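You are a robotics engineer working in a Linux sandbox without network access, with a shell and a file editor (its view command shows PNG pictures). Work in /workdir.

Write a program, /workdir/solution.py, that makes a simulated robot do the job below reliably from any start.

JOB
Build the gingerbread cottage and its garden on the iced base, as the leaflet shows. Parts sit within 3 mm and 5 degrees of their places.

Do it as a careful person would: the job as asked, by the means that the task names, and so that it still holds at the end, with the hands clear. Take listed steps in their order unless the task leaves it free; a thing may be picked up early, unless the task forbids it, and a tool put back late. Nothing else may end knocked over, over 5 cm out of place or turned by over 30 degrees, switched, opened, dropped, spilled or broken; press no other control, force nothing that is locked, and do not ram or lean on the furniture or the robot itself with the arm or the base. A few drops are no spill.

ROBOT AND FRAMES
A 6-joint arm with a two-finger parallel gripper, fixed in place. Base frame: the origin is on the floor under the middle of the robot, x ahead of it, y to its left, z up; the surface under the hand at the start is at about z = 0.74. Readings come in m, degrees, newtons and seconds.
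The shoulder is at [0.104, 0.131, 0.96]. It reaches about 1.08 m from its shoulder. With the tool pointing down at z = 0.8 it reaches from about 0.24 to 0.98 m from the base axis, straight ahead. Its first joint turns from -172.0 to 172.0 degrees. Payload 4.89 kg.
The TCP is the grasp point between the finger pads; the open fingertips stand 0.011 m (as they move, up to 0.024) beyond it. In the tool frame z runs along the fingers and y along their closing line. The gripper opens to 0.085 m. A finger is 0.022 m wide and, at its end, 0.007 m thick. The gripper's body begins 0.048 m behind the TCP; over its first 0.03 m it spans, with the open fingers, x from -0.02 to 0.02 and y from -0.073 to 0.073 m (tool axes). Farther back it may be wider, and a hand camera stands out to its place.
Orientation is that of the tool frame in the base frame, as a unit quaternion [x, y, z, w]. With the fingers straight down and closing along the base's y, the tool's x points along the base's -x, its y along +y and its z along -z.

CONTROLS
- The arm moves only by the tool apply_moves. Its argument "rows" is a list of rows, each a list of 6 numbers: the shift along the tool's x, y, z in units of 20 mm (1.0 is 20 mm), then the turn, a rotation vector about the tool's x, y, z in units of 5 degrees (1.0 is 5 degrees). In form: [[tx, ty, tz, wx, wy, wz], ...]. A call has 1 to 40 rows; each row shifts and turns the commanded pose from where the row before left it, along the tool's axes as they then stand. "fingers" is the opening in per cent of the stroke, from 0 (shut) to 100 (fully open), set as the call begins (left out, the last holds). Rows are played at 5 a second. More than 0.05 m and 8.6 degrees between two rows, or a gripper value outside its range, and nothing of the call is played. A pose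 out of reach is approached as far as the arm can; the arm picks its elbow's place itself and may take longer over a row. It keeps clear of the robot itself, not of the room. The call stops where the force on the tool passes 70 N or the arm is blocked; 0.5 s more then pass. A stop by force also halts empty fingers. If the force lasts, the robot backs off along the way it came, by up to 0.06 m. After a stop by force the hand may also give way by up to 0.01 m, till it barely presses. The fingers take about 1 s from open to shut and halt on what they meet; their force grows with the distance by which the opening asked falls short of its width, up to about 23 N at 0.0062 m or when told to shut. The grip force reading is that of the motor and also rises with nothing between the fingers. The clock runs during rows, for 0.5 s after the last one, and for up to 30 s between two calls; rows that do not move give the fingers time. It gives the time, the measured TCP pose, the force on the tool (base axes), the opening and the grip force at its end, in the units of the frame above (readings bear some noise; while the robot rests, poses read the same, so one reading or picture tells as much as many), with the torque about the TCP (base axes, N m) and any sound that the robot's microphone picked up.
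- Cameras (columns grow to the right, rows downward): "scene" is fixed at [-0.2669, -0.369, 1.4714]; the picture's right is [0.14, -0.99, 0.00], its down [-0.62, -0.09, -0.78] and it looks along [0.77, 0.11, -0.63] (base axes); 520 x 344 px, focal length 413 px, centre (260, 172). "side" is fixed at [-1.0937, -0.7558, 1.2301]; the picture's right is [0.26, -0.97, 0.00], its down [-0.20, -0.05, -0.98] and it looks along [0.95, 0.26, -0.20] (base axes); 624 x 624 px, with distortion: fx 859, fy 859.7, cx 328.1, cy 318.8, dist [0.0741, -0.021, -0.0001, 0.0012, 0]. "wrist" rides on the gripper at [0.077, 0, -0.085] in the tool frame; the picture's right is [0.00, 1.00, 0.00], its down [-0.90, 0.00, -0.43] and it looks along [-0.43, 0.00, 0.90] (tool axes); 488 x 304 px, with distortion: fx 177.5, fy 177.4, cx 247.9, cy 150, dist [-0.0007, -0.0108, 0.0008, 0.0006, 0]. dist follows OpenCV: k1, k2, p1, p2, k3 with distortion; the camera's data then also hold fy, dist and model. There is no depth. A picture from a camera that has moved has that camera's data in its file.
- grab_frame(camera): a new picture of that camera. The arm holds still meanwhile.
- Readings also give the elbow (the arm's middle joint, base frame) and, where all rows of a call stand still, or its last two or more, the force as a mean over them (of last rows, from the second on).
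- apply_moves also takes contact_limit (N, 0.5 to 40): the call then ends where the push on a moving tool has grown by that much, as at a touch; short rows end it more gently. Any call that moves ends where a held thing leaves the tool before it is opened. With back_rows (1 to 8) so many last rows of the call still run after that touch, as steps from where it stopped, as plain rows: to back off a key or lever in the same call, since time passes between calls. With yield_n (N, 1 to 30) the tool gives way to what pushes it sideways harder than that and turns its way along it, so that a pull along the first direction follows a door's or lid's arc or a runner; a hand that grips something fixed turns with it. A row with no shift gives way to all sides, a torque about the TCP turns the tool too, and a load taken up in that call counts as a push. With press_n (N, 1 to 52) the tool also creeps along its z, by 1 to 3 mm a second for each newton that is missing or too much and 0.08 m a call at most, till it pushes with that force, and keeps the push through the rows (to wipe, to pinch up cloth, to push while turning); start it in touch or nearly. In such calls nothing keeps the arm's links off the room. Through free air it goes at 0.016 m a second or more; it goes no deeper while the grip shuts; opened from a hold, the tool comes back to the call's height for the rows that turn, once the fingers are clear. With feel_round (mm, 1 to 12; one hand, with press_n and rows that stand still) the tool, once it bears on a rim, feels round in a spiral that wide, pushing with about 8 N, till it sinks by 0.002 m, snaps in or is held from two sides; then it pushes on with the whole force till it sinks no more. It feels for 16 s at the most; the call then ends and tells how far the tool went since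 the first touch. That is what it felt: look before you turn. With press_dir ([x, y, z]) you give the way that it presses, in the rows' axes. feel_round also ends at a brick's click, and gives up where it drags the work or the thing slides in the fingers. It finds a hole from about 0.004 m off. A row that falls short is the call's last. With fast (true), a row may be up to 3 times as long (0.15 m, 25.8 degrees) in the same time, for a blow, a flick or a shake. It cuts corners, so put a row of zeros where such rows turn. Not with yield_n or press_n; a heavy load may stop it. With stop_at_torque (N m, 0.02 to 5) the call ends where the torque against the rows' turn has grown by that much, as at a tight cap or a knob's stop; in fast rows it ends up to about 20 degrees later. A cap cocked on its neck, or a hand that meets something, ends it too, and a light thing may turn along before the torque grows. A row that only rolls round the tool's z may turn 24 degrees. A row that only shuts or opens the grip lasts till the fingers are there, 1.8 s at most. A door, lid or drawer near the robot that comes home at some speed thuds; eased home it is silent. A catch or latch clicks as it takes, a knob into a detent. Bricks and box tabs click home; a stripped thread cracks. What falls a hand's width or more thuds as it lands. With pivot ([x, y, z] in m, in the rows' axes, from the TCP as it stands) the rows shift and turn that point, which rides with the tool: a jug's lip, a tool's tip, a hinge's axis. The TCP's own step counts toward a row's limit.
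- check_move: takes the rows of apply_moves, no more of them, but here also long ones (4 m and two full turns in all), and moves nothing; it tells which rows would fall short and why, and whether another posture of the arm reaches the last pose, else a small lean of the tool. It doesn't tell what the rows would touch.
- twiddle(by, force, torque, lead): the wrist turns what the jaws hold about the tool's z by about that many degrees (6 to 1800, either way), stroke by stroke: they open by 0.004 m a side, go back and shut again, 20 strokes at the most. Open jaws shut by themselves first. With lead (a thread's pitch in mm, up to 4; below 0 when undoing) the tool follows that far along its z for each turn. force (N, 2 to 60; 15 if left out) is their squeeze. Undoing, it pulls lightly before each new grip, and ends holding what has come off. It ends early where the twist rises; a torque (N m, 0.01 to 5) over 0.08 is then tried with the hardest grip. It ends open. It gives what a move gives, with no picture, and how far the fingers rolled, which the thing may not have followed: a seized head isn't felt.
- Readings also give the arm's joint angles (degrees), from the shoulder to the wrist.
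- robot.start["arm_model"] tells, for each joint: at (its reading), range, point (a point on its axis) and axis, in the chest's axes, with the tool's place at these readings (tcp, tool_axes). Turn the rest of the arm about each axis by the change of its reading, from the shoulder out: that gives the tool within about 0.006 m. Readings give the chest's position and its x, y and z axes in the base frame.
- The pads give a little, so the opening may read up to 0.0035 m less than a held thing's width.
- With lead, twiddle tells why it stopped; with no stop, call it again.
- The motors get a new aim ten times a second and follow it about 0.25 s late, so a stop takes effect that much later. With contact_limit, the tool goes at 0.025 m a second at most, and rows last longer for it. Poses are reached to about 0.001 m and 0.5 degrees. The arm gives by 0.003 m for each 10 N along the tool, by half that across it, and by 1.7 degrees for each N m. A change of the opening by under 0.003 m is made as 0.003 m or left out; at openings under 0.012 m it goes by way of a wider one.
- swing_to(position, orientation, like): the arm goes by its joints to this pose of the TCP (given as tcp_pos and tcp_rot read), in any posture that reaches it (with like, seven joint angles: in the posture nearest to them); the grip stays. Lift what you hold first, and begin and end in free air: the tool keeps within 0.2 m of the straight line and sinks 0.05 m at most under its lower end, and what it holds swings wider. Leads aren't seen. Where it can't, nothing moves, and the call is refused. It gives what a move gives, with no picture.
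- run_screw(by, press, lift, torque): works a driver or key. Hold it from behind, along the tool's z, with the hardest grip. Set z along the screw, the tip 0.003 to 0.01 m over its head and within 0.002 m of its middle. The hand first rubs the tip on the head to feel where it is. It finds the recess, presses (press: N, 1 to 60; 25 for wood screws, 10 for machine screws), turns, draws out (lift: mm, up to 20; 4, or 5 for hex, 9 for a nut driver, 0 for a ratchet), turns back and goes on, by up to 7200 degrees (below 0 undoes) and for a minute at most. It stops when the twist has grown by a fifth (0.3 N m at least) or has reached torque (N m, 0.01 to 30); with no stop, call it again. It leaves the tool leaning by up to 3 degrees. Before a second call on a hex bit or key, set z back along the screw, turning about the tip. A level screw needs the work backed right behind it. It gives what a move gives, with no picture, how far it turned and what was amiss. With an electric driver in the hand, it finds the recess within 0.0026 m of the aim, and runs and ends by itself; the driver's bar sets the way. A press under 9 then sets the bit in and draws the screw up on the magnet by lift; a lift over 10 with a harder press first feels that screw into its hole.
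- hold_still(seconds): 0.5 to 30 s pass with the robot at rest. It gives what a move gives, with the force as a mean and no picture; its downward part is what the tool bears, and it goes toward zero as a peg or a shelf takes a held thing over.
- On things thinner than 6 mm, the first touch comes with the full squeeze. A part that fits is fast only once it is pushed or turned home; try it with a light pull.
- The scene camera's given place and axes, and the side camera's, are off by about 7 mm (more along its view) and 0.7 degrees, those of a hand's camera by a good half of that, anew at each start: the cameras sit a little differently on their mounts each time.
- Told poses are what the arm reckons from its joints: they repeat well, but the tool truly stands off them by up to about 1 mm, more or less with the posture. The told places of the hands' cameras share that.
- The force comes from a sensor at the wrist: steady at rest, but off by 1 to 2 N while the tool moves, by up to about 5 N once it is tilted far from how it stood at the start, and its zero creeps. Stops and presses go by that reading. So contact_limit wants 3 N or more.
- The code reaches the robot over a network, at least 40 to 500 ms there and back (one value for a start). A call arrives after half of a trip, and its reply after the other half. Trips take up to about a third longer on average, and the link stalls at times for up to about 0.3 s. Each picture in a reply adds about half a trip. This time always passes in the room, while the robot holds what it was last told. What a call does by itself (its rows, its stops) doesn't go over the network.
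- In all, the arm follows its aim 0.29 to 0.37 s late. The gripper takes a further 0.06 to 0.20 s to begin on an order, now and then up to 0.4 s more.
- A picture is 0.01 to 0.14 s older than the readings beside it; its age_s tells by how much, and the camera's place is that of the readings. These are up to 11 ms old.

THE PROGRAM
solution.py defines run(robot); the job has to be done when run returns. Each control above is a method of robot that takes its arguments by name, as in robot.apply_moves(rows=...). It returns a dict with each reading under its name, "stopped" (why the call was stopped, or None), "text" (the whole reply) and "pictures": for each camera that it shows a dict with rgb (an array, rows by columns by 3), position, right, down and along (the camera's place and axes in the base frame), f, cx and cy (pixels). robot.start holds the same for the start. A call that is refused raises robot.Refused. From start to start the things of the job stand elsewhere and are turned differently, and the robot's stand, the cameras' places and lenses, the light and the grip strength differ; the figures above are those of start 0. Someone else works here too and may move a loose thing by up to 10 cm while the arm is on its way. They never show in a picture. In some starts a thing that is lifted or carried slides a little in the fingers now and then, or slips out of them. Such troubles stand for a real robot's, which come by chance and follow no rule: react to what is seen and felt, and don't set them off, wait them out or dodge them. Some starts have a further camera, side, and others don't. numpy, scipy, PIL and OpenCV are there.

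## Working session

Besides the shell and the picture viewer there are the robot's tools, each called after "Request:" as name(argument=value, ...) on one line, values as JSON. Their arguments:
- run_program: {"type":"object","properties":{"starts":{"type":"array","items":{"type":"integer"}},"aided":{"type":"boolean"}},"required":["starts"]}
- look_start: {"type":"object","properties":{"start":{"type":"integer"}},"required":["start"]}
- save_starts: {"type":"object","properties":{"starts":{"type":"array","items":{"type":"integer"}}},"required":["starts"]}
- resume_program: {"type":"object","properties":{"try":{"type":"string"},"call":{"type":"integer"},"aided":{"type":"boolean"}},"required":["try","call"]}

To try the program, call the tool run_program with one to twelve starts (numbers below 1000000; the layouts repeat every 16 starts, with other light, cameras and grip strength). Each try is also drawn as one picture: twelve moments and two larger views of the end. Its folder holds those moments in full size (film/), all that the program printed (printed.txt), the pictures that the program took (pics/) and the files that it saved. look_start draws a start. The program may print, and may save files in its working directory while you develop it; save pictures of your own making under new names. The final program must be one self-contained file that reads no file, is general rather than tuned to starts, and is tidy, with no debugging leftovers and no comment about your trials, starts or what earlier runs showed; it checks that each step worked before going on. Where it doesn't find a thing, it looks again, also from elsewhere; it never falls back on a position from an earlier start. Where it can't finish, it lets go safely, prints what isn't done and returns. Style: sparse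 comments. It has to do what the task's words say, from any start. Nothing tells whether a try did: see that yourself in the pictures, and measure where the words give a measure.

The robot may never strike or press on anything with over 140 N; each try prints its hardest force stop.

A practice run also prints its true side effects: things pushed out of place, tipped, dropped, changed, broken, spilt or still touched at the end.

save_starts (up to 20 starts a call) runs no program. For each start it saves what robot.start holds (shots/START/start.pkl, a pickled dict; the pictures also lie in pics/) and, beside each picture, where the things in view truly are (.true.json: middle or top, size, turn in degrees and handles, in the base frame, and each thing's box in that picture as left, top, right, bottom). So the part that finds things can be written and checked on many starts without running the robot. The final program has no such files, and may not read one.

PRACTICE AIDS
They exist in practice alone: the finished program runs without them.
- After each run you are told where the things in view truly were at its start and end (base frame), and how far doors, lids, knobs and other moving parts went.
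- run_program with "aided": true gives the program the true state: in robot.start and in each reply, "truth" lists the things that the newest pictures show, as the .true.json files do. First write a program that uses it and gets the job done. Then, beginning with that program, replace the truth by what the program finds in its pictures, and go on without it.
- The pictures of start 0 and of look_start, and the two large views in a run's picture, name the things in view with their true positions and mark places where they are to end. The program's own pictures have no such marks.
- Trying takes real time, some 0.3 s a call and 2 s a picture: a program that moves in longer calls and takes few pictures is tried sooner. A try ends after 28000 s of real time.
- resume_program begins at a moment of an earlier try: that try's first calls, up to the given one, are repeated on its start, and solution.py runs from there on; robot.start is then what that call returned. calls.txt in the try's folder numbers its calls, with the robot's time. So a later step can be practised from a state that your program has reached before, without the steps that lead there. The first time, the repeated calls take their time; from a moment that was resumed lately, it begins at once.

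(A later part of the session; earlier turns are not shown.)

```bash
cd /workdir && ls && wc -l src/*.py && cat build.sh && cat tmp/both.py tmp/topple.py tmp/drop.py tmp/key.sh
```

```text
build.sh
core.py
pics
runs
shots
solution.py
src
start0
tmp
  265 src/10_geometry.py
  387 src/20_vision.py
  153 src/30_arm.py
  366 src/40_bench.py
  663 src/50_parts.py
   99 src/dbg.py
 1933 total
#!/bin/bash
cd /workdir
cat src/[0-9]*.py > core.py
if [ "$1" = final ]; then cp core.py solution.py; else cat core.py src/dbg.py $1 > solution.py; fi
python3 -c "import solution"
_PLAIN=1; _WHO=['door gable','right wall','notched tree','window gable','pointed tree']; _CYCLES=10

_WHO = _WHO if '_WHO' in globals() else ['door gable']
_CYCLES = _CYCLES if '_CYCLES' in globals() else 4
_sd = Bench.set_down
def _sd2(self, pose):
    goal = pose @ inv(self.held)
    self.arm.move(raised(goal, 15), step=8)
    self.arm.feel(raised(goal, -8), 3)
    self.look()
    self.release()
if '_PLAIN' not in globals(): Bench.set_down = _sd2
def _tell(b, part):
    ts = [t for t in _truth[0] or [] if part.name.split()[-1] in t['name']]
    if ts:
        t = min(ts, key=lambda t: np.linalg.norm(np.array(t['centre']) * 1000 - carry(part.pose, part.middle)))
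        p = inv(b.board) @ part.pose
        print('FOUND', part.name, np.round(carry(p, part.middle), 1), 'tilt %.0f' % angle(p[:3, 2], UP), 'TRUE', np.round(carry(inv(b.board), np.array(t['centre']) * 1000), 1), t['tilt'])
def _run(robot):
    rng = np.random.default_rng(int(robot.start['pictures']['scene']['rgb'].sum()))
    b = Bench(robot); arm = b.arm
    b.survey(); b.parts = kit(b); take_stock(b)
    for cycle in range(_CYCLES):
        part = [p for p in b.parts if p.name == _WHO[cycle % len(_WHO)]][0]
        for n in range(7):
            try:
                if b.load is not part:
                    if part.pose is None or not part.confirm(): part.hunt()
                    _tell(b, part)
                    part.fetch()
                if b.grip in part.top_grips: break
                part.stand_up()
            except Trouble as t:
                print('Trouble', t)
                if isinstance(t, Slipped): b.lose_load()
                b.back_off()
        else:
            print('GAVE UP'); return
        print('CYCLE', cycle, part.name, 'steps', n, 't=%.0f' % arm.reply['clock'])
        try:
            pose = b.bring_to_rest([np.eye(4)])
            if cycle == _CYCLES - 1 and len(_WHO) == 1:
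                return b.set_down(pose)
            lean = 20 * rng.choice((-1, 1))
            for yaw in rng.uniform(-90, 90, 20):
                goal = raised(pose, 6) @ yawed((0, 0, 0), yaw) @ frame(turn=(lean, 0, 0)) @ frame((0, 0, 0)) @ inv(b.held)
                goal = frame(((pose - goal @ b.held @ frame(part.middle))[:3, 3] + 0.0) * (1, 1, 0)) @ goal
                plan = b.plan(goal)
                if plan: break
            arm.move(*plan, step=14)
            b.release(); part.forget()
        except Trouble as t:
            print('Trouble', t)
            if isinstance(t, Slipped): b.lose_load()
            b.back_off()

_WHO = _WHO if '_WHO' in globals() else ['door gable']
_CYCLES = _CYCLES if '_CYCLES' in globals() else 4
_sd = Bench.set_down
def _sd2(self, pose):
    goal = pose @ inv(self.held)
    self.arm.move(raised(goal, 15), step=8)
    self.arm.feel(raised(goal, -8), 3)
    self.look()
    self.release()
if '_PLAIN' not in globals(): Bench.set_down = _sd2
def _tell(b, part):
    ts = [t for t in _truth[0] or [] if part.name.split()[-1] in t['name']]
    if ts:
        t = min(ts, key=lambda t: np.linalg.norm(np.array(t['centre']) * 1000 - carry(part.pose, part.middle)))
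        p = inv(b.board) @ part.pose
        print('FOUND', part.name, np.round(carry(p, part.middle), 1), 'tilt %.0f' % angle(p[:3, 2], UP), 'TRUE', np.round(carry(inv(b.board), np.array(t['centre']) * 1000), 1), t['tilt'])
def _run(robot):
    rng = np.random.default_rng(int(robot.start['pictures']['scene']['rgb'].sum()))
    b = Bench(robot); arm = b.arm
    b.survey(); b.parts = kit(b); take_stock(b)
    for cycle in range(_CYCLES):
        part = [p for p in b.parts if p.name == _WHO[cycle % len(_WHO)]][0]
        for n in range(7):
            try:
                if b.load is not part:
                    if part.pose is None or not part.confirm(): part.hunt()
                    _tell(b, part)
                    part.fetch()
                if b.grip in part.top_grips: break
                part.stand_up()
            except Trouble as t:
                print('Trouble', t)
                if isinstance(t, Slipped): b.lose_load()
                b.back_off()
        else:
            print('GAVE UP'); return
        print('CYCLE', cycle, part.name, 'steps', n, 't=%.0f' % arm.reply['clock'])
        try:
            pose = b.bring_to_rest([np.eye(4)])
            if cycle == _CYCLES - 1 and len(_WHO) == 1:
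                return b.set_down(pose)
            lean = 20 * rng.choice((-1, 1))
            for yaw in rng.uniform(-90, 90, 20):
                goal = raised(pose, 6) @ yawed((0, 0, 0), yaw) @ frame(turn=(lean, 0, 0)) @ frame((0, 0, 0)) @ inv(b.held)
                goal = frame(((pose - goal @ b.held @ frame(part.middle))[:3, 3] + 0.0) * (1, 1, 0)) @ goal
                plan = b.plan(goal)
                if plan: break
            arm.move(*plan, step=14)
            b.release(); part.forget()
        except Trouble as t:
            print('Trouble', t)
            if isinstance(t, Slipped): b.lose_load()
            b.back_off()

_DROP = {'left': None, 'done': set()}
_rng = None
_KEYS = _DROP_KEYS if '_DROP_KEYS' in globals() else ('wall', 'gable', 'roof', 'stick', 'tree', 'lollipop')
_play = Arm.play
def _dplay(self, poses, **options):
    b = _job[0]
    if self.holding and b.load.name not in _DROP['done'] and any(k in b.load.name for k in _KEYS) and not options:
        if _DROP['left'] is None: _DROP['left'] = int(_rng.integers(6, 42))
        k = _DROP['left']
        if k < len(poses):
            _DROP['done'].add(b.load.name); _DROP['left'] = None
            if k and not _play(self, poses[:k]): return False
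            self.holding = False; w0 = b.grip.width - (0.5 if b.load.fragile else 3)
            _play(self, poses[k:k + 3], fingers=float((self.opening + 5) / 0.87))
            print('DROPPED', b.load.name, 'at', np.round(carry(inv(b.board) @ self.tool @ b.held, b.load.middle)))
            self.fingers(w0)
            raise Slipped('dev drop')
        _DROP['left'] -= len(poses)
    return _play(self, poses, **options)
Arm.play = _dplay
_hunt = Part.hunt
def _dh(self):
    _hunt(self)
    b = self.bench
    p = inv(b.board) @ self.pose
    print('FOUND', self.name, np.round(carry(p, self.middle), 1), 'tilt %.0f' % angle(p[:3, 2], UP), 'normal %.0f' % angle(p[:3, 1], UP))
    ts = [t for t in _truth[0] or [] if self.name.split()[-1] in t['name'] or (self.name.split()[-1] == 'tree' and self.name in t['name'])]
    if ts:
        t = min(ts, key=lambda t: np.linalg.norm(np.array(t['centre']) * 1000 - self.pose[:3, 3]))
        print('TRUE ', t['name'], np.round(carry(inv(b.board), np.array(t['centre']) * 1000), 1), 'tilt', t['tilt'])
Part.hunt = _dh
_run0 = _run
def _run(robot):
    global _rng
    _rng = np.random.default_rng(int(robot.start['pictures']['scene']['rgb'].sum()))
    _run0(robot)
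#!/bin/bash
# key.sh RUN : troubles only
for d in /workdir/runs/$1*; do echo "## $(basename $d)"; grep -E '^[a-zA-Z]|!!|grip Pinch|rest at|Error' $d/printed.txt | grep -v '^TRUE' | cut -c1-130 | uniq -c | sed 's/^ *1 //; s/^ *//' | head -${2:-14}; done
```

```bash
cd /workdir && cat src/10_geometry.py src/20_vision.py
```

```text
"""Builds the gingerbread cottage and its garden. Lengths are in mm, angles in degrees.

The board frame has its origin on the board under the middle of the iced base, x toward the
garden, y toward the back of the cottage and z up.
"""
import contextlib
import copy
import itertools

import cv2
import numpy as np
from scipy.optimize import least_squares
from scipy.spatial.transform import Rotation

UP = np.array([0.0, 0.0, 1.0])


class Trouble(Exception):
    """A step did not work."""


class Slipped(Trouble):
    """The held part has left the fingers."""


# ---------------------------------------------------------------- poses

def frame(shift=(0, 0, 0), turn=(0, 0, 0)):
    pose = np.eye(4)
    pose[:3, :3] = cv2.Rodrigues(np.radians(np.asarray(turn, float)))[0]
    pose[:3, 3] = shift
    return pose


def yawed(shift, yaw):
    return frame(shift, (0, 0, yaw))


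def from_axes(origin, x, z):
    z = unit(z)
    y = unit(np.cross(z, x))
    pose = frame(origin)
    pose[:3, :3] = np.column_stack([np.cross(y, z), y, z])
    return pose


def levelled(pose):
    """The pose, rolled about its y till its x is level."""
    x = np.cross(pose[:3, 1], UP)
    return from_axes(pose[:3, 3], x, np.cross(x, pose[:3, 1]))


def inv(pose):
    back = np.eye(4)
    back[:3, :3] = pose[:3, :3].T
    back[:3, 3] = -pose[:3, :3].T @ pose[:3, 3]
    return back


def carry(pose, points):
    return np.asarray(points, float) @ pose[:3, :3].T + pose[:3, 3]


def turn_of(pose):
    return Rotation.from_matrix(pose[:3, :3]).as_rotvec(degrees=True)


def raised(pose, height):
    return frame(UP * height) @ pose


def unit(v):
    v = np.asarray(v, float)
    return v / np.maximum(np.linalg.norm(v, axis=-1, keepdims=True), 1e-9)


def gap(a, b):
    """Distance and angle between two poses."""
    return np.linalg.norm(a[:3, 3] - b[:3, 3]), np.linalg.norm(turn_of(inv(a) @ b))


def angle(a, b):
    return np.degrees(np.arccos(np.clip(unit(a) @ unit(b), -1, 1)))


def span(reach, step):
    count = int(round(reach / step))
    return np.arange(-count, count + 1) * step


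# ---------------------------------------------------------------- shapes

def line(a, b, spacing=2.0, inset=1.0):
    """Rows of point and tangent along a straight edge."""
    a, b = np.asarray(a, float), np.asarray(b, float)
    length = np.linalg.norm(b - a)
    if length < 3 * inset:
        return np.zeros((0, 6))
    at = np.linspace(inset, length - inset, max(2, int(length / spacing)))
    way = (b - a) / length
    return np.column_stack([a + at[:, None] * way, np.tile(way, (len(at), 1))])


def ring(centre, axis, radius, count):
    basis = from_axes(centre, np.roll(axis, 1) + (0.3, 0.5, 0.1), axis)[:3, :3]
    turn = np.linspace(0, 2 * np.pi, count, endpoint=False)
    out = np.column_stack([np.cos(turn), np.sin(turn), 0 * turn]) @ basis.T
    return np.column_stack([centre + radius * out, np.cross(basis[:, 2], out)])


class Prism:
    """An outline in x and z, drawn out along y."""
    GRAIN = 0.25

    def __init__(self, outline, half):
        self.outline, self.half = np.array(outline, float), half
        low, high = self.outline.min(0), self.outline.max(0)
        self.low, self.high = np.array([low[0], -half, low[1]]), np.array([high[0], half, high[1]])
        self.middle = (self.low + self.high) / 2
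        self.corner = low - 2
        filled = np.zeros(((high - low + 4) / self.GRAIN).astype(int)[::-1] + 1, np.uint8)
        cv2.fillPoly(filled, [np.round((self.outline - self.corner) / self.GRAIN).astype(np.int32)], 1)
        self.inside = cv2.erode(filled, np.ones((3, 3), np.uint8)) > 0
        self.outside = cv2.distanceTransform(1 - filled, cv2.DIST_L2, 5) * self.GRAIN
        rims = []
        for before, here, after in zip(np.roll(self.outline, 1, 0), self.outline, np.roll(self.outline, -1, 0)):
            rims += [line((here[0], y, here[1]), (after[0], y, after[1])) for y in (-half, half)]
            if unit(here - before) @ unit(after - here) < 0.6:
                rims.append(line((here[0], -half, here[1]), (here[0], half, here[1]), min(2.0, half / 5)))
        self.rims = np.vstack(rims)

    def edges(self, eye):
        return self.rims[~self.hides(self.rims[:, :3], eye)]

    def face(self, spacing):
        """Evenly spread points of the middle plane."""
        xs, zs = (self.middle[k] + span(self.high[k] - self.middle[k] - spacing / 2, spacing) for k in (0, 2))
        points = np.array([(x, 0, z) for x in xs for z in zs])
        return points[self.inside[self.cell(points)]]

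    def cell(self, points):
        index = np.round((points[..., ::2] - self.corner) / self.GRAIN).astype(int)
        index = np.clip(index, 0, np.array(self.inside.shape[::-1]) - 1)
        return index[..., 1], index[..., 0]

    def hides(self, points, eye):
        ray = eye - points
        ray = np.where(abs(ray) < 1e-6, 1e-6, ray)
        ends = np.stack([(self.low + 0.02 - points) / ray, (self.high - 0.02 - points) / ray])
        enter, leave = np.maximum(ends.min(0).max(1), 0), np.minimum(ends.max(0).min(1), 1)
        at = enter[:, None] + (leave - enter)[:, None] * np.linspace(0, 1, 40)
        samples = points[:, None] + at[..., None] * ray[:, None]
        return (leave > enter) & self.inside[self.cell(samples)].any(1)

    def distance(self, points):
        near = np.clip(points, self.low, self.high)
        return np.hypot(np.linalg.norm(points - near, axis=-1), self.outside[self.cell(near)])


def box(half_x, half_y, bottom, top):
    return Prism([(-half_x, bottom), (half_x, bottom), (half_x, top), (-half_x, top)], half_y)


def biscuit(right_half):
    return Prism(right_half + [(-x, z) for x, z in right_half[::-1] if x], 3.5)


class Round:
    """Balls (centre, radius) and rods (end, end, radius); their edges depend on the view."""

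    def __init__(self, balls=(), rods=()):
        self.balls = [(np.array(c, float), r) for c, r in balls]
        self.rods = [(np.array(a, float), np.array(b, float), r) for a, b, r in rods]

    def edges(self, eye):
        rims = []
        for centre, radius in self.balls:
            sine = radius / np.linalg.norm(eye - centre)
            way = unit(eye - centre)
            rims.append(ring(centre + way * radius * sine, way, radius * np.sqrt(1 - sine ** 2), 48))
        for a, b, radius in self.rods:
            way = unit(b - a)
            out = eye - a - way * ((eye - a) @ way)
            sine = radius / max(np.linalg.norm(out), radius)
            side = np.cross(way, unit(out)) * np.sqrt(1 - sine ** 2)
            for sign in (-1, 1):
                offset = radius * (unit(out) * sine + sign * side)
                rims.append(line(a + offset, b + offset))
            rims += [ring(end, way, radius, 20) for end in (a, b)]
        rims = np.vstack(rims)
        return rims[~self.hides(rims[:, :3], eye)]

    def distance(self, points):
        apart = [np.linalg.norm(points - centre, axis=-1) - radius for centre, radius in self.balls]
        for a, b, radius in self.rods:
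            way, length = unit(b - a), np.linalg.norm(b - a)
            along = (points - a) @ way
            across = np.linalg.norm(points - a - along[..., None] * way, axis=-1)
            apart.append(np.maximum(across - radius, abs(along - length / 2) - length / 2))
        return np.min(apart, axis=0)

    def hides(self, points, eye):
        samples = points[:, None] + unit(eye - points)[:, None] * np.arange(0.5, 90, 1.5)[:, None]
        return (self.distance(samples) < -0.2).any(1)


class Group:
    """A shape with attachments that hide things and take up room, but show no edges."""

    def __init__(self, main, *others):
        self.main, self.all = main, (main, *others)

    def edges(self, eye):
        rims = self.main.edges(eye)
        return rims[~self.hides(rims[:, :3], eye)]

    def hides(self, points, eye):
        return np.any([shape.hides(points, eye) for shape in self.all], axis=0)

    def distance(self, points):
        return np.min([shape.distance(points) for shape in self.all], axis=0)


class Icing:
    """The edges of the base's white top; the white lies to the left of each tangent."""
    bright_left = True

    def __init__(self):
        rims = [line((-105, -95, ICING), (105, -95, ICING), 5), line((125, -75, ICING), (125, 75, ICING), 5),
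                line((105, 95, ICING), (-105, 95, ICING), 5), line((-125, 75, ICING), (-125, -75, ICING), 5)]
        for cut in CUTS:
            cut = np.column_stack([cut, np.full(len(cut), ICING)])
            rims += [line(a, b, 3, 2) for a, b in zip(cut, np.roll(cut, -1, 0))]
        self.rims = np.vstack(rims + [ring(np.array([*HOLE, ICING]), -UP, 3.4, 12)])

    def edges(self, eye):
        return self.rims


TABLE = 740.0
BOARD_THICKNESS = 10.0
ICING = 18.0
SLOT_FLOOR = 8.0
HOUSE = np.array([-30.0, 5.0])
TREE = np.array([78.0, -35.0])
HOLE = np.array([82.0, 52.0])
CROSS_ARM = np.array([(-4.2, 4.2), (-4.2, 18.7), (4.2, 18.7)])
CUTS = [HOUSE + (x, 0) + np.array([(-4.2, -58.7), (-4.2, 58.7), (4.2, 58.7), (4.2, -58.7)]) for x in (-42, 42)]
CUTS.append(TREE + np.vstack([CROSS_ARM @ yawed((0, 0, 0), 90 * k)[:2, :2] for k in range(4)]))

BASE_TOP = Icing()
WALL = biscuit([(58, 0), (58, 66), (46.2, 66), (44.2, 64), (44.2, 36), (35.8, 36), (35.8, 64), (33.8, 66)])
GABLE = biscuit([(37.8, 0), (37.8, 28), (46.2, 28), (46.2, 0), (60, 0), (60, 52), (70.5, 62.5), (63.5, 69.5),
                 (56, 62), (0, 118)])
TREE_SIDE = [(18, 0), (18, 12), (32, 12), (20, 38), (27, 38), (14.5, 60), (20, 60)]
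NOTCHED_TREE = biscuit(TREE_SIDE + [(11.5, 82), (6.2, 82), (4.2, 80), (4.2, 40)])
POINTED_TREE = biscuit([(4.2, 42), (4.2, 0)] + TREE_SIDE + [(0, 104)])
GUMDROP = np.array([0.0, 0.0, 17.0])
ROOF = Group(box(38, 62, 0, 6), Round(balls=[(GUMDROP, 9)], rods=[((0, 0, 6), GUMDROP, 9)]))
STICK = Round(rods=[((0, -60, 0), (0, 60, 0), 6)])
STRIPE_PITCH = 15.0
BALL = Round(balls=[((0, 0, 0), 14.4)])
TIP = np.array([0.0, 0.0, -66.0])
LOLLIPOP = Round(balls=[((0, 0, 0), 14.4), (TIP + 1.2 * UP, 1.2)], rods=[((0, 0, -14), (0, 0, -61), 2.5)])
NIB = Group(Round(balls=[(2.5 * UP, 2.5)]), Round(rods=[(2.5 * UP, 60 * UP, 2.6)]))


# ---------------------------------------------------------------- the hand

def fingertip(opening):
    """How far the fingertips stand beyond the TCP."""
    return np.sqrt(57.5 ** 2 - (opening / 2 - 5.7) ** 2) - 33.0


def finger_hulls(opening):
    """Corner points of the fingers' convex pieces, in the tool frame."""
    tip, inner = fingertip(opening), opening / 2
    pieces = [[(11, inner, tip), (11, inner + 8, tip), (11, inner, tip - 38), (11, inner + 16, tip - 30)],
              [(14, inner + 1, tip - 38), (14, inner + 16, tip - 28), (14, inner + 33, tip - 48),
               (14, inner + 1, tip - 50)],
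              [(20, inner + 3, tip - 48), (20, inner + 32, tip - 48), (20, 72, -70), (20, 7, -75)]]
    hulls = [np.array([(sx * x, side * y, z) for x, y, z in piece for sx in (-1, 1)])
             for piece in pieces for side in (-1, 1)]
    return hulls + [np.array(list(itertools.product((-20, 20), (-30, 30), (-48, -75))))]


# ---------------------------------------------------------------- pictures

RANDOM = np.random.default_rng(0)
DISC = cv2.getStructuringElement(cv2.MORPH_ELLIPSE, (5, 5))


class View:
    """A picture with its camera; mount corrects the camera's told pose and tint its colours."""

    def __init__(self, picture, mount=np.eye(4), tool=None, opening=None, tint=1.0):
        axes = Rotation.from_matrix(np.column_stack([picture[k] for k in ('right', 'down', 'along')]))
        self.told = frame(np.array(picture['position']) * 1000, axes.as_rotvec(degrees=True))
        self.pose, self.tool = self.told @ mount, tool
        self.focal = np.array([picture['f'], picture.get('fy', picture['f'])])
        self.centre = np.array([picture['cx'], picture['cy']]) - 0.5
        self.dist = np.array(picture.get('dist', np.zeros(5)), float)
        self.take((picture['rgb'] * tint).astype(np.float32))
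        self.free = np.zeros(self.rgb.shape[:2], np.uint8)
        self.free[3:-3, 3:-3] = 1
        if tool is not None:
            for hull in finger_hulls(opening):
                pixels = np.round(self.project(carry(tool, hull))).astype(np.int32)
                cv2.fillConvexPoly(self.free, cv2.convexHull(pixels), 0)
            self.free = cv2.erode(self.free, np.ones((5, 5), np.uint8))

    def take(self, rgb):
        self.rgb, soft = rgb, cv2.GaussianBlur(rgb, (0, 0), 0.5)
        self.level = cv2.GaussianBlur(rgb.mean(2), (0, 0), 2.5) + 25
        self.slopes = [cv2.Scharr(soft, cv2.CV_32F, *way) / 32 for way in ((1, 0), (0, 1))]

    def unpiped(self):
        """This view without its thin white lines."""
        view = copy.copy(self)
        view.take(cv2.morphologyEx(self.rgb, cv2.MORPH_OPEN, DISC))
        return view

    @property
    def eye(self):
        return self.pose[:3, 3]

    def project(self, points, pose=None):
        local = carry(inv(self.pose if pose is None else pose), points)
        depth = np.maximum(local[..., 2], 1.0)
        x, y = local[..., 0] / depth, local[..., 1] / depth
        k1, k2, p1, p2, k3 = self.dist
        r2 = np.minimum(x * x + y * y, 3.6)
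        radial = 1 + r2 * (k1 + r2 * (k2 + r2 * k3))
        bent = np.stack([x * radial + 2 * p1 * x * y + p2 * (r2 + 2 * x * x),
                         y * radial + p1 * (r2 + 2 * y * y) + 2 * p2 * x * y], -1)
        return np.clip(bent * self.focal + self.centre, -5000, 5000)

    def ray(self, pixel):
        matrix = np.array([[self.focal[0], 0, self.centre[0]], [0, self.focal[1], self.centre[1]], [0, 0, 1]])
        x, y = cv2.undistortPoints(np.array([[pixel]], float), matrix, self.dist)[0, 0]
        return unit(self.pose[:3, :3] @ (x, y, 1))

    def at_height(self, pixel, height):
        ray = self.ray(pixel)
        return self.eye + ray * (height - self.eye[2]) / min(ray[2], -0.05)

    @staticmethod
    def sample(image, pixels, how=cv2.INTER_LINEAR):
        grid = pixels.reshape(-1, pixels.shape[-2], 2).astype(np.float32)
        return cv2.remap(image, grid, None, how).reshape(pixels.shape[:-1] + image.shape[2:])

    def shows(self, pixels):
        return self.sample(self.free, pixels, cv2.INTER_NEAREST) > 0

    def colours(self, points):
        """Colours at these points, and where they are in plain view."""
        pixels = self.project(points)
        return self.sample(self.rgb, pixels), self.shows(pixels)

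    def contrast(self, pixels, normals, signed=False, how=cv2.INTER_LINEAR):
        """Colour change across an edge; signed, it counts only a rise of brightness."""
        change = sum(self.sample(self.slopes[k], pixels, how) * normals[..., k, None] for k in (0, 1))
        return np.maximum(change[..., 1], 0) if signed else np.sqrt((change ** 2).mean(-1))

    def visible_edges(self, shape, pose, others):
        rims = shape.edges(carry(inv(pose), self.eye))
        points = carry(pose, rims[:, :3])
        if not len(points):
            return rims
        keep = self.shows(self.project(points))
        for other, where in others:
            back = inv(where)
            keep &= ~other.hides(carry(back, points), carry(back, self.eye))
        return rims[keep]

    def outline(self, points, tangents):
        """Pixels of edge points and the normals there, to the left of the tangents."""
        pixels = self.project(points)
        way = unit(self.project(points + 0.1 * tangents) - pixels)
        return pixels, way[..., ::-1] * (1, -1)

    def match(self, shape, pose, others, reach):
        """Model points, with the nearest clear edge in the picture for each."""
        rims = self.visible_edges(shape, pose, others)
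        if not len(rims):
            return np.zeros((0, 3)), np.zeros((0, 2)), np.zeros((0, 2)), np.zeros(0)
        pixels, normals = self.outline(carry(pose, rims[:, :3]), rims[:, 3:] @ pose[:3, :3].T)
        offsets = span(reach + 0.25, 0.25)
        profile = self.contrast(pixels[:, None] + offsets[:, None] * normals[:, None], normals[:, None],
                                getattr(shape, 'bright_left', False), cv2.INTER_CUBIC)
        left, middle, right = profile[:, :-2], profile[:, 1:-1], profile[:, 2:]
        peaks = middle * (middle > left) * (middle >= right)
        best = (peaks * np.exp(-(offsets[1:-1] / reach) ** 2)).argmax(1)
        left, middle, right, peak = (a[np.arange(len(best)), best] for a in (left, middle, right, peaks))
        offset = offsets[1 + best] + 0.125 * (right - left) / np.maximum(2 * middle - left - right, 1e-3) * (peak > 0)
        strength = peak / self.sample(self.level, pixels)
        return rims[:, :3], pixels + offset[:, None] * normals, normals, np.clip((strength - 0.015) / 0.06, 0, 1)


def search(views, shape, poses, others=()):
    """The one of these poses whose edges lie best on the pictures' edges."""
    poses = np.array(poses)
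    middle = poses[len(poses) // 2]
    score = np.zeros(len(poses))
    for view in views:
        rims = view.visible_edges(shape, middle, others)
        rims = rims[::max(1, len(rims) // 200)]
        for first in range(0, len(poses) if len(rims) else 0, 2000):
            turns = poses[first:first + 2000, :3, :3].transpose(0, 2, 1)
            points = rims[:, :3] @ turns + poses[first:first + 2000, None, :3, 3]
            pixels, normals = view.outline(points, rims[:, 3:] @ turns)
            strength = view.contrast(pixels, normals, getattr(shape, 'bright_left', False))
            strength = strength / (view.sample(view.level, pixels) + 1) * view.shows(pixels)
            score[first:first + 2000] += (strength / (strength + 0.06)).sum(1)
    return poses[score.argmax()]


def around(pose, **spans):
    """Poses near this one; x, y, z shift along its axes and rx, ry, rz turn about them."""
    steps = [span(*spans[key]) if key in spans else [0.0] for key in ('x', 'y', 'z', 'rx', 'ry', 'rz')]
    steps = np.array(list(itertools.product(*steps)))
    moves = np.tile(np.eye(4), (len(steps), 1, 1))
    moves[:, :3, 3] = steps[:, :3]
    moves[:, :3, :3] = Rotation.from_rotvec(steps[:, 3:], degrees=True).as_matrix()
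    return pose @ moves


def jitter(count, shift, turn):
    moves = np.tile(np.eye(4), (count, 1, 1))
    moves[:, :3, 3] = RANDOM.normal(0, shift, (count, 3))
    moves[:, :3, :3] = Rotation.from_rotvec(RANDOM.normal(0, turn, (count, 3)), degrees=True).as_matrix()
    return moves


def refine(views, shape, pose, doubt, others=(), reaches=(3, 2, 1.5, 1.5), pivot=None):
    """Fits the pose to the edges. Gives the pose and the share of edges that it explains."""
    doubt, pivot = np.array(doubt, float), pose if pivot is None else pivot
    free = doubt > 0
    values = np.zeros(free.sum())

    def moved(values):
        step = np.zeros(6)
        step[free] = values
        return pivot @ frame(step[:3], step[3:]) @ inv(pivot) @ pose

    for reach in reaches:
        matches = [view.match(shape, moved(values), others, reach) for view in views]
        weight = np.concatenate([m[3] for m in matches])
        if weight.sum() < 8:
            return pose, 0.0

        def misses(values):
            now = moved(values)
            return np.concatenate([((view.project(carry(now, points)) - found) * normals).sum(1)
                                   for view, (points, found, normals, _) in zip(views, matches)])

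        for _ in range(4):
            miss = misses(values)
            slope = np.column_stack([(misses(values + step) - miss) / 0.01 for step in 0.01 * np.eye(len(values))])
            trust = weight / (1 + (miss / (0.25 * reach)) ** 2) ** 2
            normal = slope.T @ (slope * trust[:, None]) + np.diag(doubt[free] ** -2)
            values = values - np.linalg.solve(normal, slope.T @ (trust * miss) + values * doubt[free] ** -2)
    return moved(values), float(np.mean((weight > 0.2) & (abs(misses(values)) < 0.8)))


def spot_base(view, height, centre, reach, grain):
    """Matches the base's pattern in the picture as seen from above. Gives a score and the board's pose."""
    grid = np.stack(np.meshgrid(span(reach, grain), span(reach, grain)), -1) + centre
    colours, seen = view.colours(np.dstack([grid, np.full(grid.shape[:2], height + ICING)]))
    if seen.sum() < 100:
        return -1.0, None
    white = np.log(colours.min(2) + 20)
    white[~seen] = np.median(white[seen])
    pattern = np.full((341, 341), -0.5, np.float32)
    cv2.rectangle(pattern, (170 - 105, 170 - 75), (170 + 105, 170 + 75), 0.0, 40)
    cv2.rectangle(pattern, (170 - 105, 170 - 75), (170 + 105, 170 + 75), 0.0, -1)
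    cv2.fillPoly(pattern, [np.round(cut + 170).astype(np.int32) for cut in CUTS], -1.2)
    pattern = cv2.GaussianBlur(pattern, (0, 0), grain / 2)
    used = np.zeros_like(pattern)
    used[170 - 110:170 + 111, 170 - 140:170 + 141] = 1
    steps = span(180, grain)
    local = np.stack(np.meshgrid(steps, steps), -1)
    best = (-1.0, None)
    for yaw in range(0, 360, 3):
        pixels = local @ yawed((0, 0, 0), yaw)[:2, :2] + 170
        scores = cv2.matchTemplate(white, View.sample(pattern, pixels), cv2.TM_CCOEFF_NORMED,
                                   mask=View.sample(used, pixels, cv2.INTER_NEAREST))
        scores[~(abs(scores) <= 1)] = -1
        row, column = np.unravel_index(scores.argmax(), scores.shape)
        if scores[row, column] > best[0]:
            place = grid[row + len(steps) // 2, column + len(steps) // 2]
            best = (float(scores[row, column]), yawed((*place, height), yaw))
    return best


def is_red(rgb):
    red, green, blue = np.moveaxis(rgb + 4, -1, 0)
    return (red > 1.9 * green) & (blue > 0.72 * green) & (red > 60)


def is_orange(rgb):
    red, green, blue = np.moveaxis(rgb + 4, -1, 0)
    return (blue < 0.3 * red) & (green > 0.36 * red) & (green < 0.8 * red) & (red > 0.55 * np.percentile(red, 70))


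def is_brown(rgb):
    red, green, blue = np.moveaxis(rgb + 4, -1, 0)
    return (green > 0.36 * red) & (green < 0.7 * red) & (blue < 0.8 * green) & (blue < 0.5 * red)


def is_green(rgb):
    red, green, blue = np.moveaxis(rgb + 4, -1, 0)
    return (green > 1.25 * red) & (green > 1.4 * blue)


def patch(view, test, known):
    """A picture that is 1 where the colour shows, -1 where it doesn't, and 0 on the fingers and known parts."""
    covered = 1 - view.free
    for shape, pose in known:
        rims = shape.edges(carry(inv(pose), view.eye))
        if len(rims):
            pixels = np.round(view.project(carry(pose, rims[:, :3]))).astype(np.int32)
            cv2.fillConvexPoly(covered, cv2.convexHull(pixels), 1)
    covered = cv2.dilate(covered, DISC)
    mask = cv2.morphologyEx(cv2.medianBlur(test(view.rgb).astype(np.uint8), 3), cv2.MORPH_CLOSE, DISC) * (1 - covered)
    cv2.drawContours(mask, cv2.findContours(mask, cv2.RETR_EXTERNAL, cv2.CHAIN_APPROX_NONE)[0], -1, 1, -1)
    return (2 * mask.astype(np.float32) - 1) * (1 - covered)


def climb(rate, poses, sizes, counts):
    """A narrowing random search from the best of these poses. Gives those that are left, the best first."""
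    scores = rate(poses)
    for size, count in zip(np.geomspace(*sizes, 20), np.geomspace(*counts, 20).astype(int)):
        poses = poses[np.argsort(-scores)[:count], None]
        trials = np.concatenate([poses, poses @ jitter(60, 0.5 * size, size)], 1)
        rates = rate(trials)
        poses, scores = trials[np.arange(count), rates.argmax(1)], rates.max(1)
    return poses[np.argsort(-scores)]


def best_covers(views, patches, shape, point):
    """Poses near the point in which a biscuit covers the most of its colour and has the same outline."""
    face = shape.face(np.sqrt(np.prod((shape.high - shape.low)[::2])) / 10) - shape.middle
    rims = shape.rims[shape.rims[:, 1] == shape.half]
    rims = rims[::len(rims) // 50] - (*shape.middle, 0, 0, 0)
    soft = [cv2.GaussianBlur(mask, (0, 0), 2) for mask in patches]
    apart = [sum(cv2.distanceTransform(np.uint8(mask == side), cv2.DIST_L2, 5) for side in (-1, 1)) for mask in patches]

    def cover(poses):
        points = face @ poses[..., :3, :3].swapaxes(-1, -2) + poses[..., None, :3, 3]
        return sum((abs((unit(view.eye - poses[..., :3, 3]) * poses[..., :3, 1]).sum(-1)) + 0.2)
                   * view.sample(mask, view.project(points)).mean(-1) for view, mask in zip(views, soft))

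    def outline(poses):
        score = 4 * cover(poses)
        for view, distances in zip(views, apart):
            sight = (view.eye - poses[..., None, :3, 3]) @ poses[..., :3, :3] - rims[:, :3]
            points = np.broadcast_to(rims[:, :3], sight.shape).copy()
            points[..., 1] *= np.sign(sight[..., 1] * (sight[..., 2] * rims[:, 3] - sight[..., 0] * rims[:, 5]))
            pixels = view.project(points @ poses[..., :3, :3].swapaxes(-1, -2) + poses[..., None, :3, 3])
            score = score - np.minimum(view.sample(distances, pixels), 5).mean(-1)
        return score

    rests = np.array([yawed(point, yaw) @ frame(turn=(lean, 0, 0)) for yaw in range(0, 360, 10) for lean in (0, 45, 90)])
    poses = climb(cover, np.vstack([rests @ jitter(len(rests), 10, 10) for _ in range(30)]), (10, 3), (80, 20))
    poses = np.vstack([poses, poses @ frame(turn=(0, 180, 0))])
    return climb(outline, poses, (5, 0.5), (40, 4))[:3] @ frame(-shape.middle)


def striped(views, poses, lanes=(-4.5, 0, 4.5)):
    """The share of the candy stick's length that shows its red stripes on white in each pose."""
    along = (np.arange(64) - 31.5) * STRIPE_PITCH / 8
    wave = np.exp(2j * np.pi * np.arange(8) / 8) / 8
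    middle, axis = poses[..., None, :3, 3], poses[..., None, :3, 1]
    score = 0
    for view, lane in itertools.product(views, lanes):
        colours, seen = view.colours(middle + along[:, None] * axis + lane * unit(np.cross(axis, middle - view.eye)))
        red, blue = (np.log((colours[..., k] + 20) / (colours[..., 1] + 20)).reshape(*poses.shape[:-2], 8, 8) for k in (0, 2))
        white = (blue > -0.22) & (red > 0) & seen.reshape(red.shape)
        beats = red @ wave * white.all(-1) * (red.min(-1) < 0.12)
        in_step = (beats * np.exp(-1j * np.angle(beats.sum(-1, keepdims=True)))).real
        score = score + np.tanh(in_step / 0.02).mean(-1)
    return score / len(views) / len(lanes)


def stripiest(views, points):
    """The pose near these points that looks most like the candy stick, and how much so."""
    poses = np.tile(np.eye(4), (len(points), 1, 1))
    poses[:, :3, 3] = points
    poses[:, :3, :3] = Rotation.from_euler('xz', RANDOM.normal(0, (15, 360), (len(points), 2)), degrees=True).as_matrix()
    rough = climb(lambda poses: striped(views, poses, [0]), poses, (8, 1), (100, 2))[0]
    best = climb(lambda poses: striped(views, poses), around(rough, x=(4, 2), y=(30, 2), z=(6, 2)), (2, 0.3), (20, 1))
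    return levelled(best[0]), striped(views, best)[0]


def whitest(views, poses):
    """The one of these poses of the lollipop whose stick is most white beside its surroundings."""
    along = np.arange(-62, -18, 2.0)[:, None]
    score = np.zeros(len(poses))
    for view in views:
        middle = poses[:, None, :3, 3] + along * poses[:, None, :3, 2]
        aside = 5.5 * unit(np.cross(poses[:, None, :3, 2], middle - view.eye))
        (on, seen), (left, _), (right, _) = (view.colours(middle + k * aside) for k in (0, -1, 1))
        lead = np.log((on.min(2) + 20) / (np.maximum(left.min(2), right.min(2)) + 20))
        score += (np.clip(lead, -0.1, 0.2) * seen).sum(1)
    return poses[score.argmax()]


def blobs(view, test, height, radius):
    """Pixels of round patches of a colour that may be this large, at this height or somewhat above it."""
    mask = cv2.morphologyEx(test(view.rgb).astype(np.uint8), cv2.MORPH_CLOSE, np.ones((3, 3), np.uint8))
    found = []
    for contour in cv2.findContours(mask, cv2.RETR_EXTERNAL, cv2.CHAIN_APPROX_NONE)[0]:
        pixel, sides, _ = cv2.minAreaRect(contour)
        across = 2 * radius * view.focal[0] / carry(inv(view.pose), view.at_height(pixel, height))[2]
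        if 0.45 * across < min(sides) + 1 < 2.2 * across and max(sides) < 3 * across:
            found.append(pixel)
    return found


def middles(mask):
    """Pixels in the middle of the larger pieces of a patch."""
    _, _, stats, centres = cv2.connectedComponentsWithStats(cv2.erode(np.uint8(mask > 0), np.ones((2, 2), np.uint8)))
    return list(centres[1:][stats[1:, cv2.CC_STAT_AREA] > 50])


def crossings(views, marks, tolerance):
    """Points where lines of sight nearly meet, through a marked pixel in each view."""
    found = []
    for pixels in itertools.product(*marks):
        across = [np.eye(3) - np.outer(ray, ray) for ray in (view.ray(pixel) for view, pixel in zip(views, pixels))]
        point = np.linalg.lstsq(sum(across), sum(matrix @ view.eye for matrix, view in zip(across, views)), rcond=None)[0]
        if all(np.linalg.norm(matrix @ (point - view.eye)) < tolerance for matrix, view in zip(across, views)):
            found.append(point)
    return found


def calibrate(views, boards, start):
    """The camera's mount and the board's pose that explain all views; boards holds each view's own fit."""
    matches = [view.match(BASE_TOP, board, (), 2) for view, board in zip(views, boards)]

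    def unpack(values):
        return frame(values[:3], values[3:6]), start @ yawed(values[6:9], values[9])

    def misses(values):
        mount, board = unpack(values)
        return np.concatenate([((view.project(carry(board, points), view.told @ mount) - found) * normals).sum(1)
                               * weight for view, (points, found, normals, weight) in zip(views, matches)])

    rough = least_squares(misses, np.zeros(10), loss='soft_l1', f_scale=0.5)
    fine = least_squares(misses, rough.x, loss='cauchy', f_scale=0.3)
    return (*unpack(fine.x), float(np.median(abs(fine.fun))))
```

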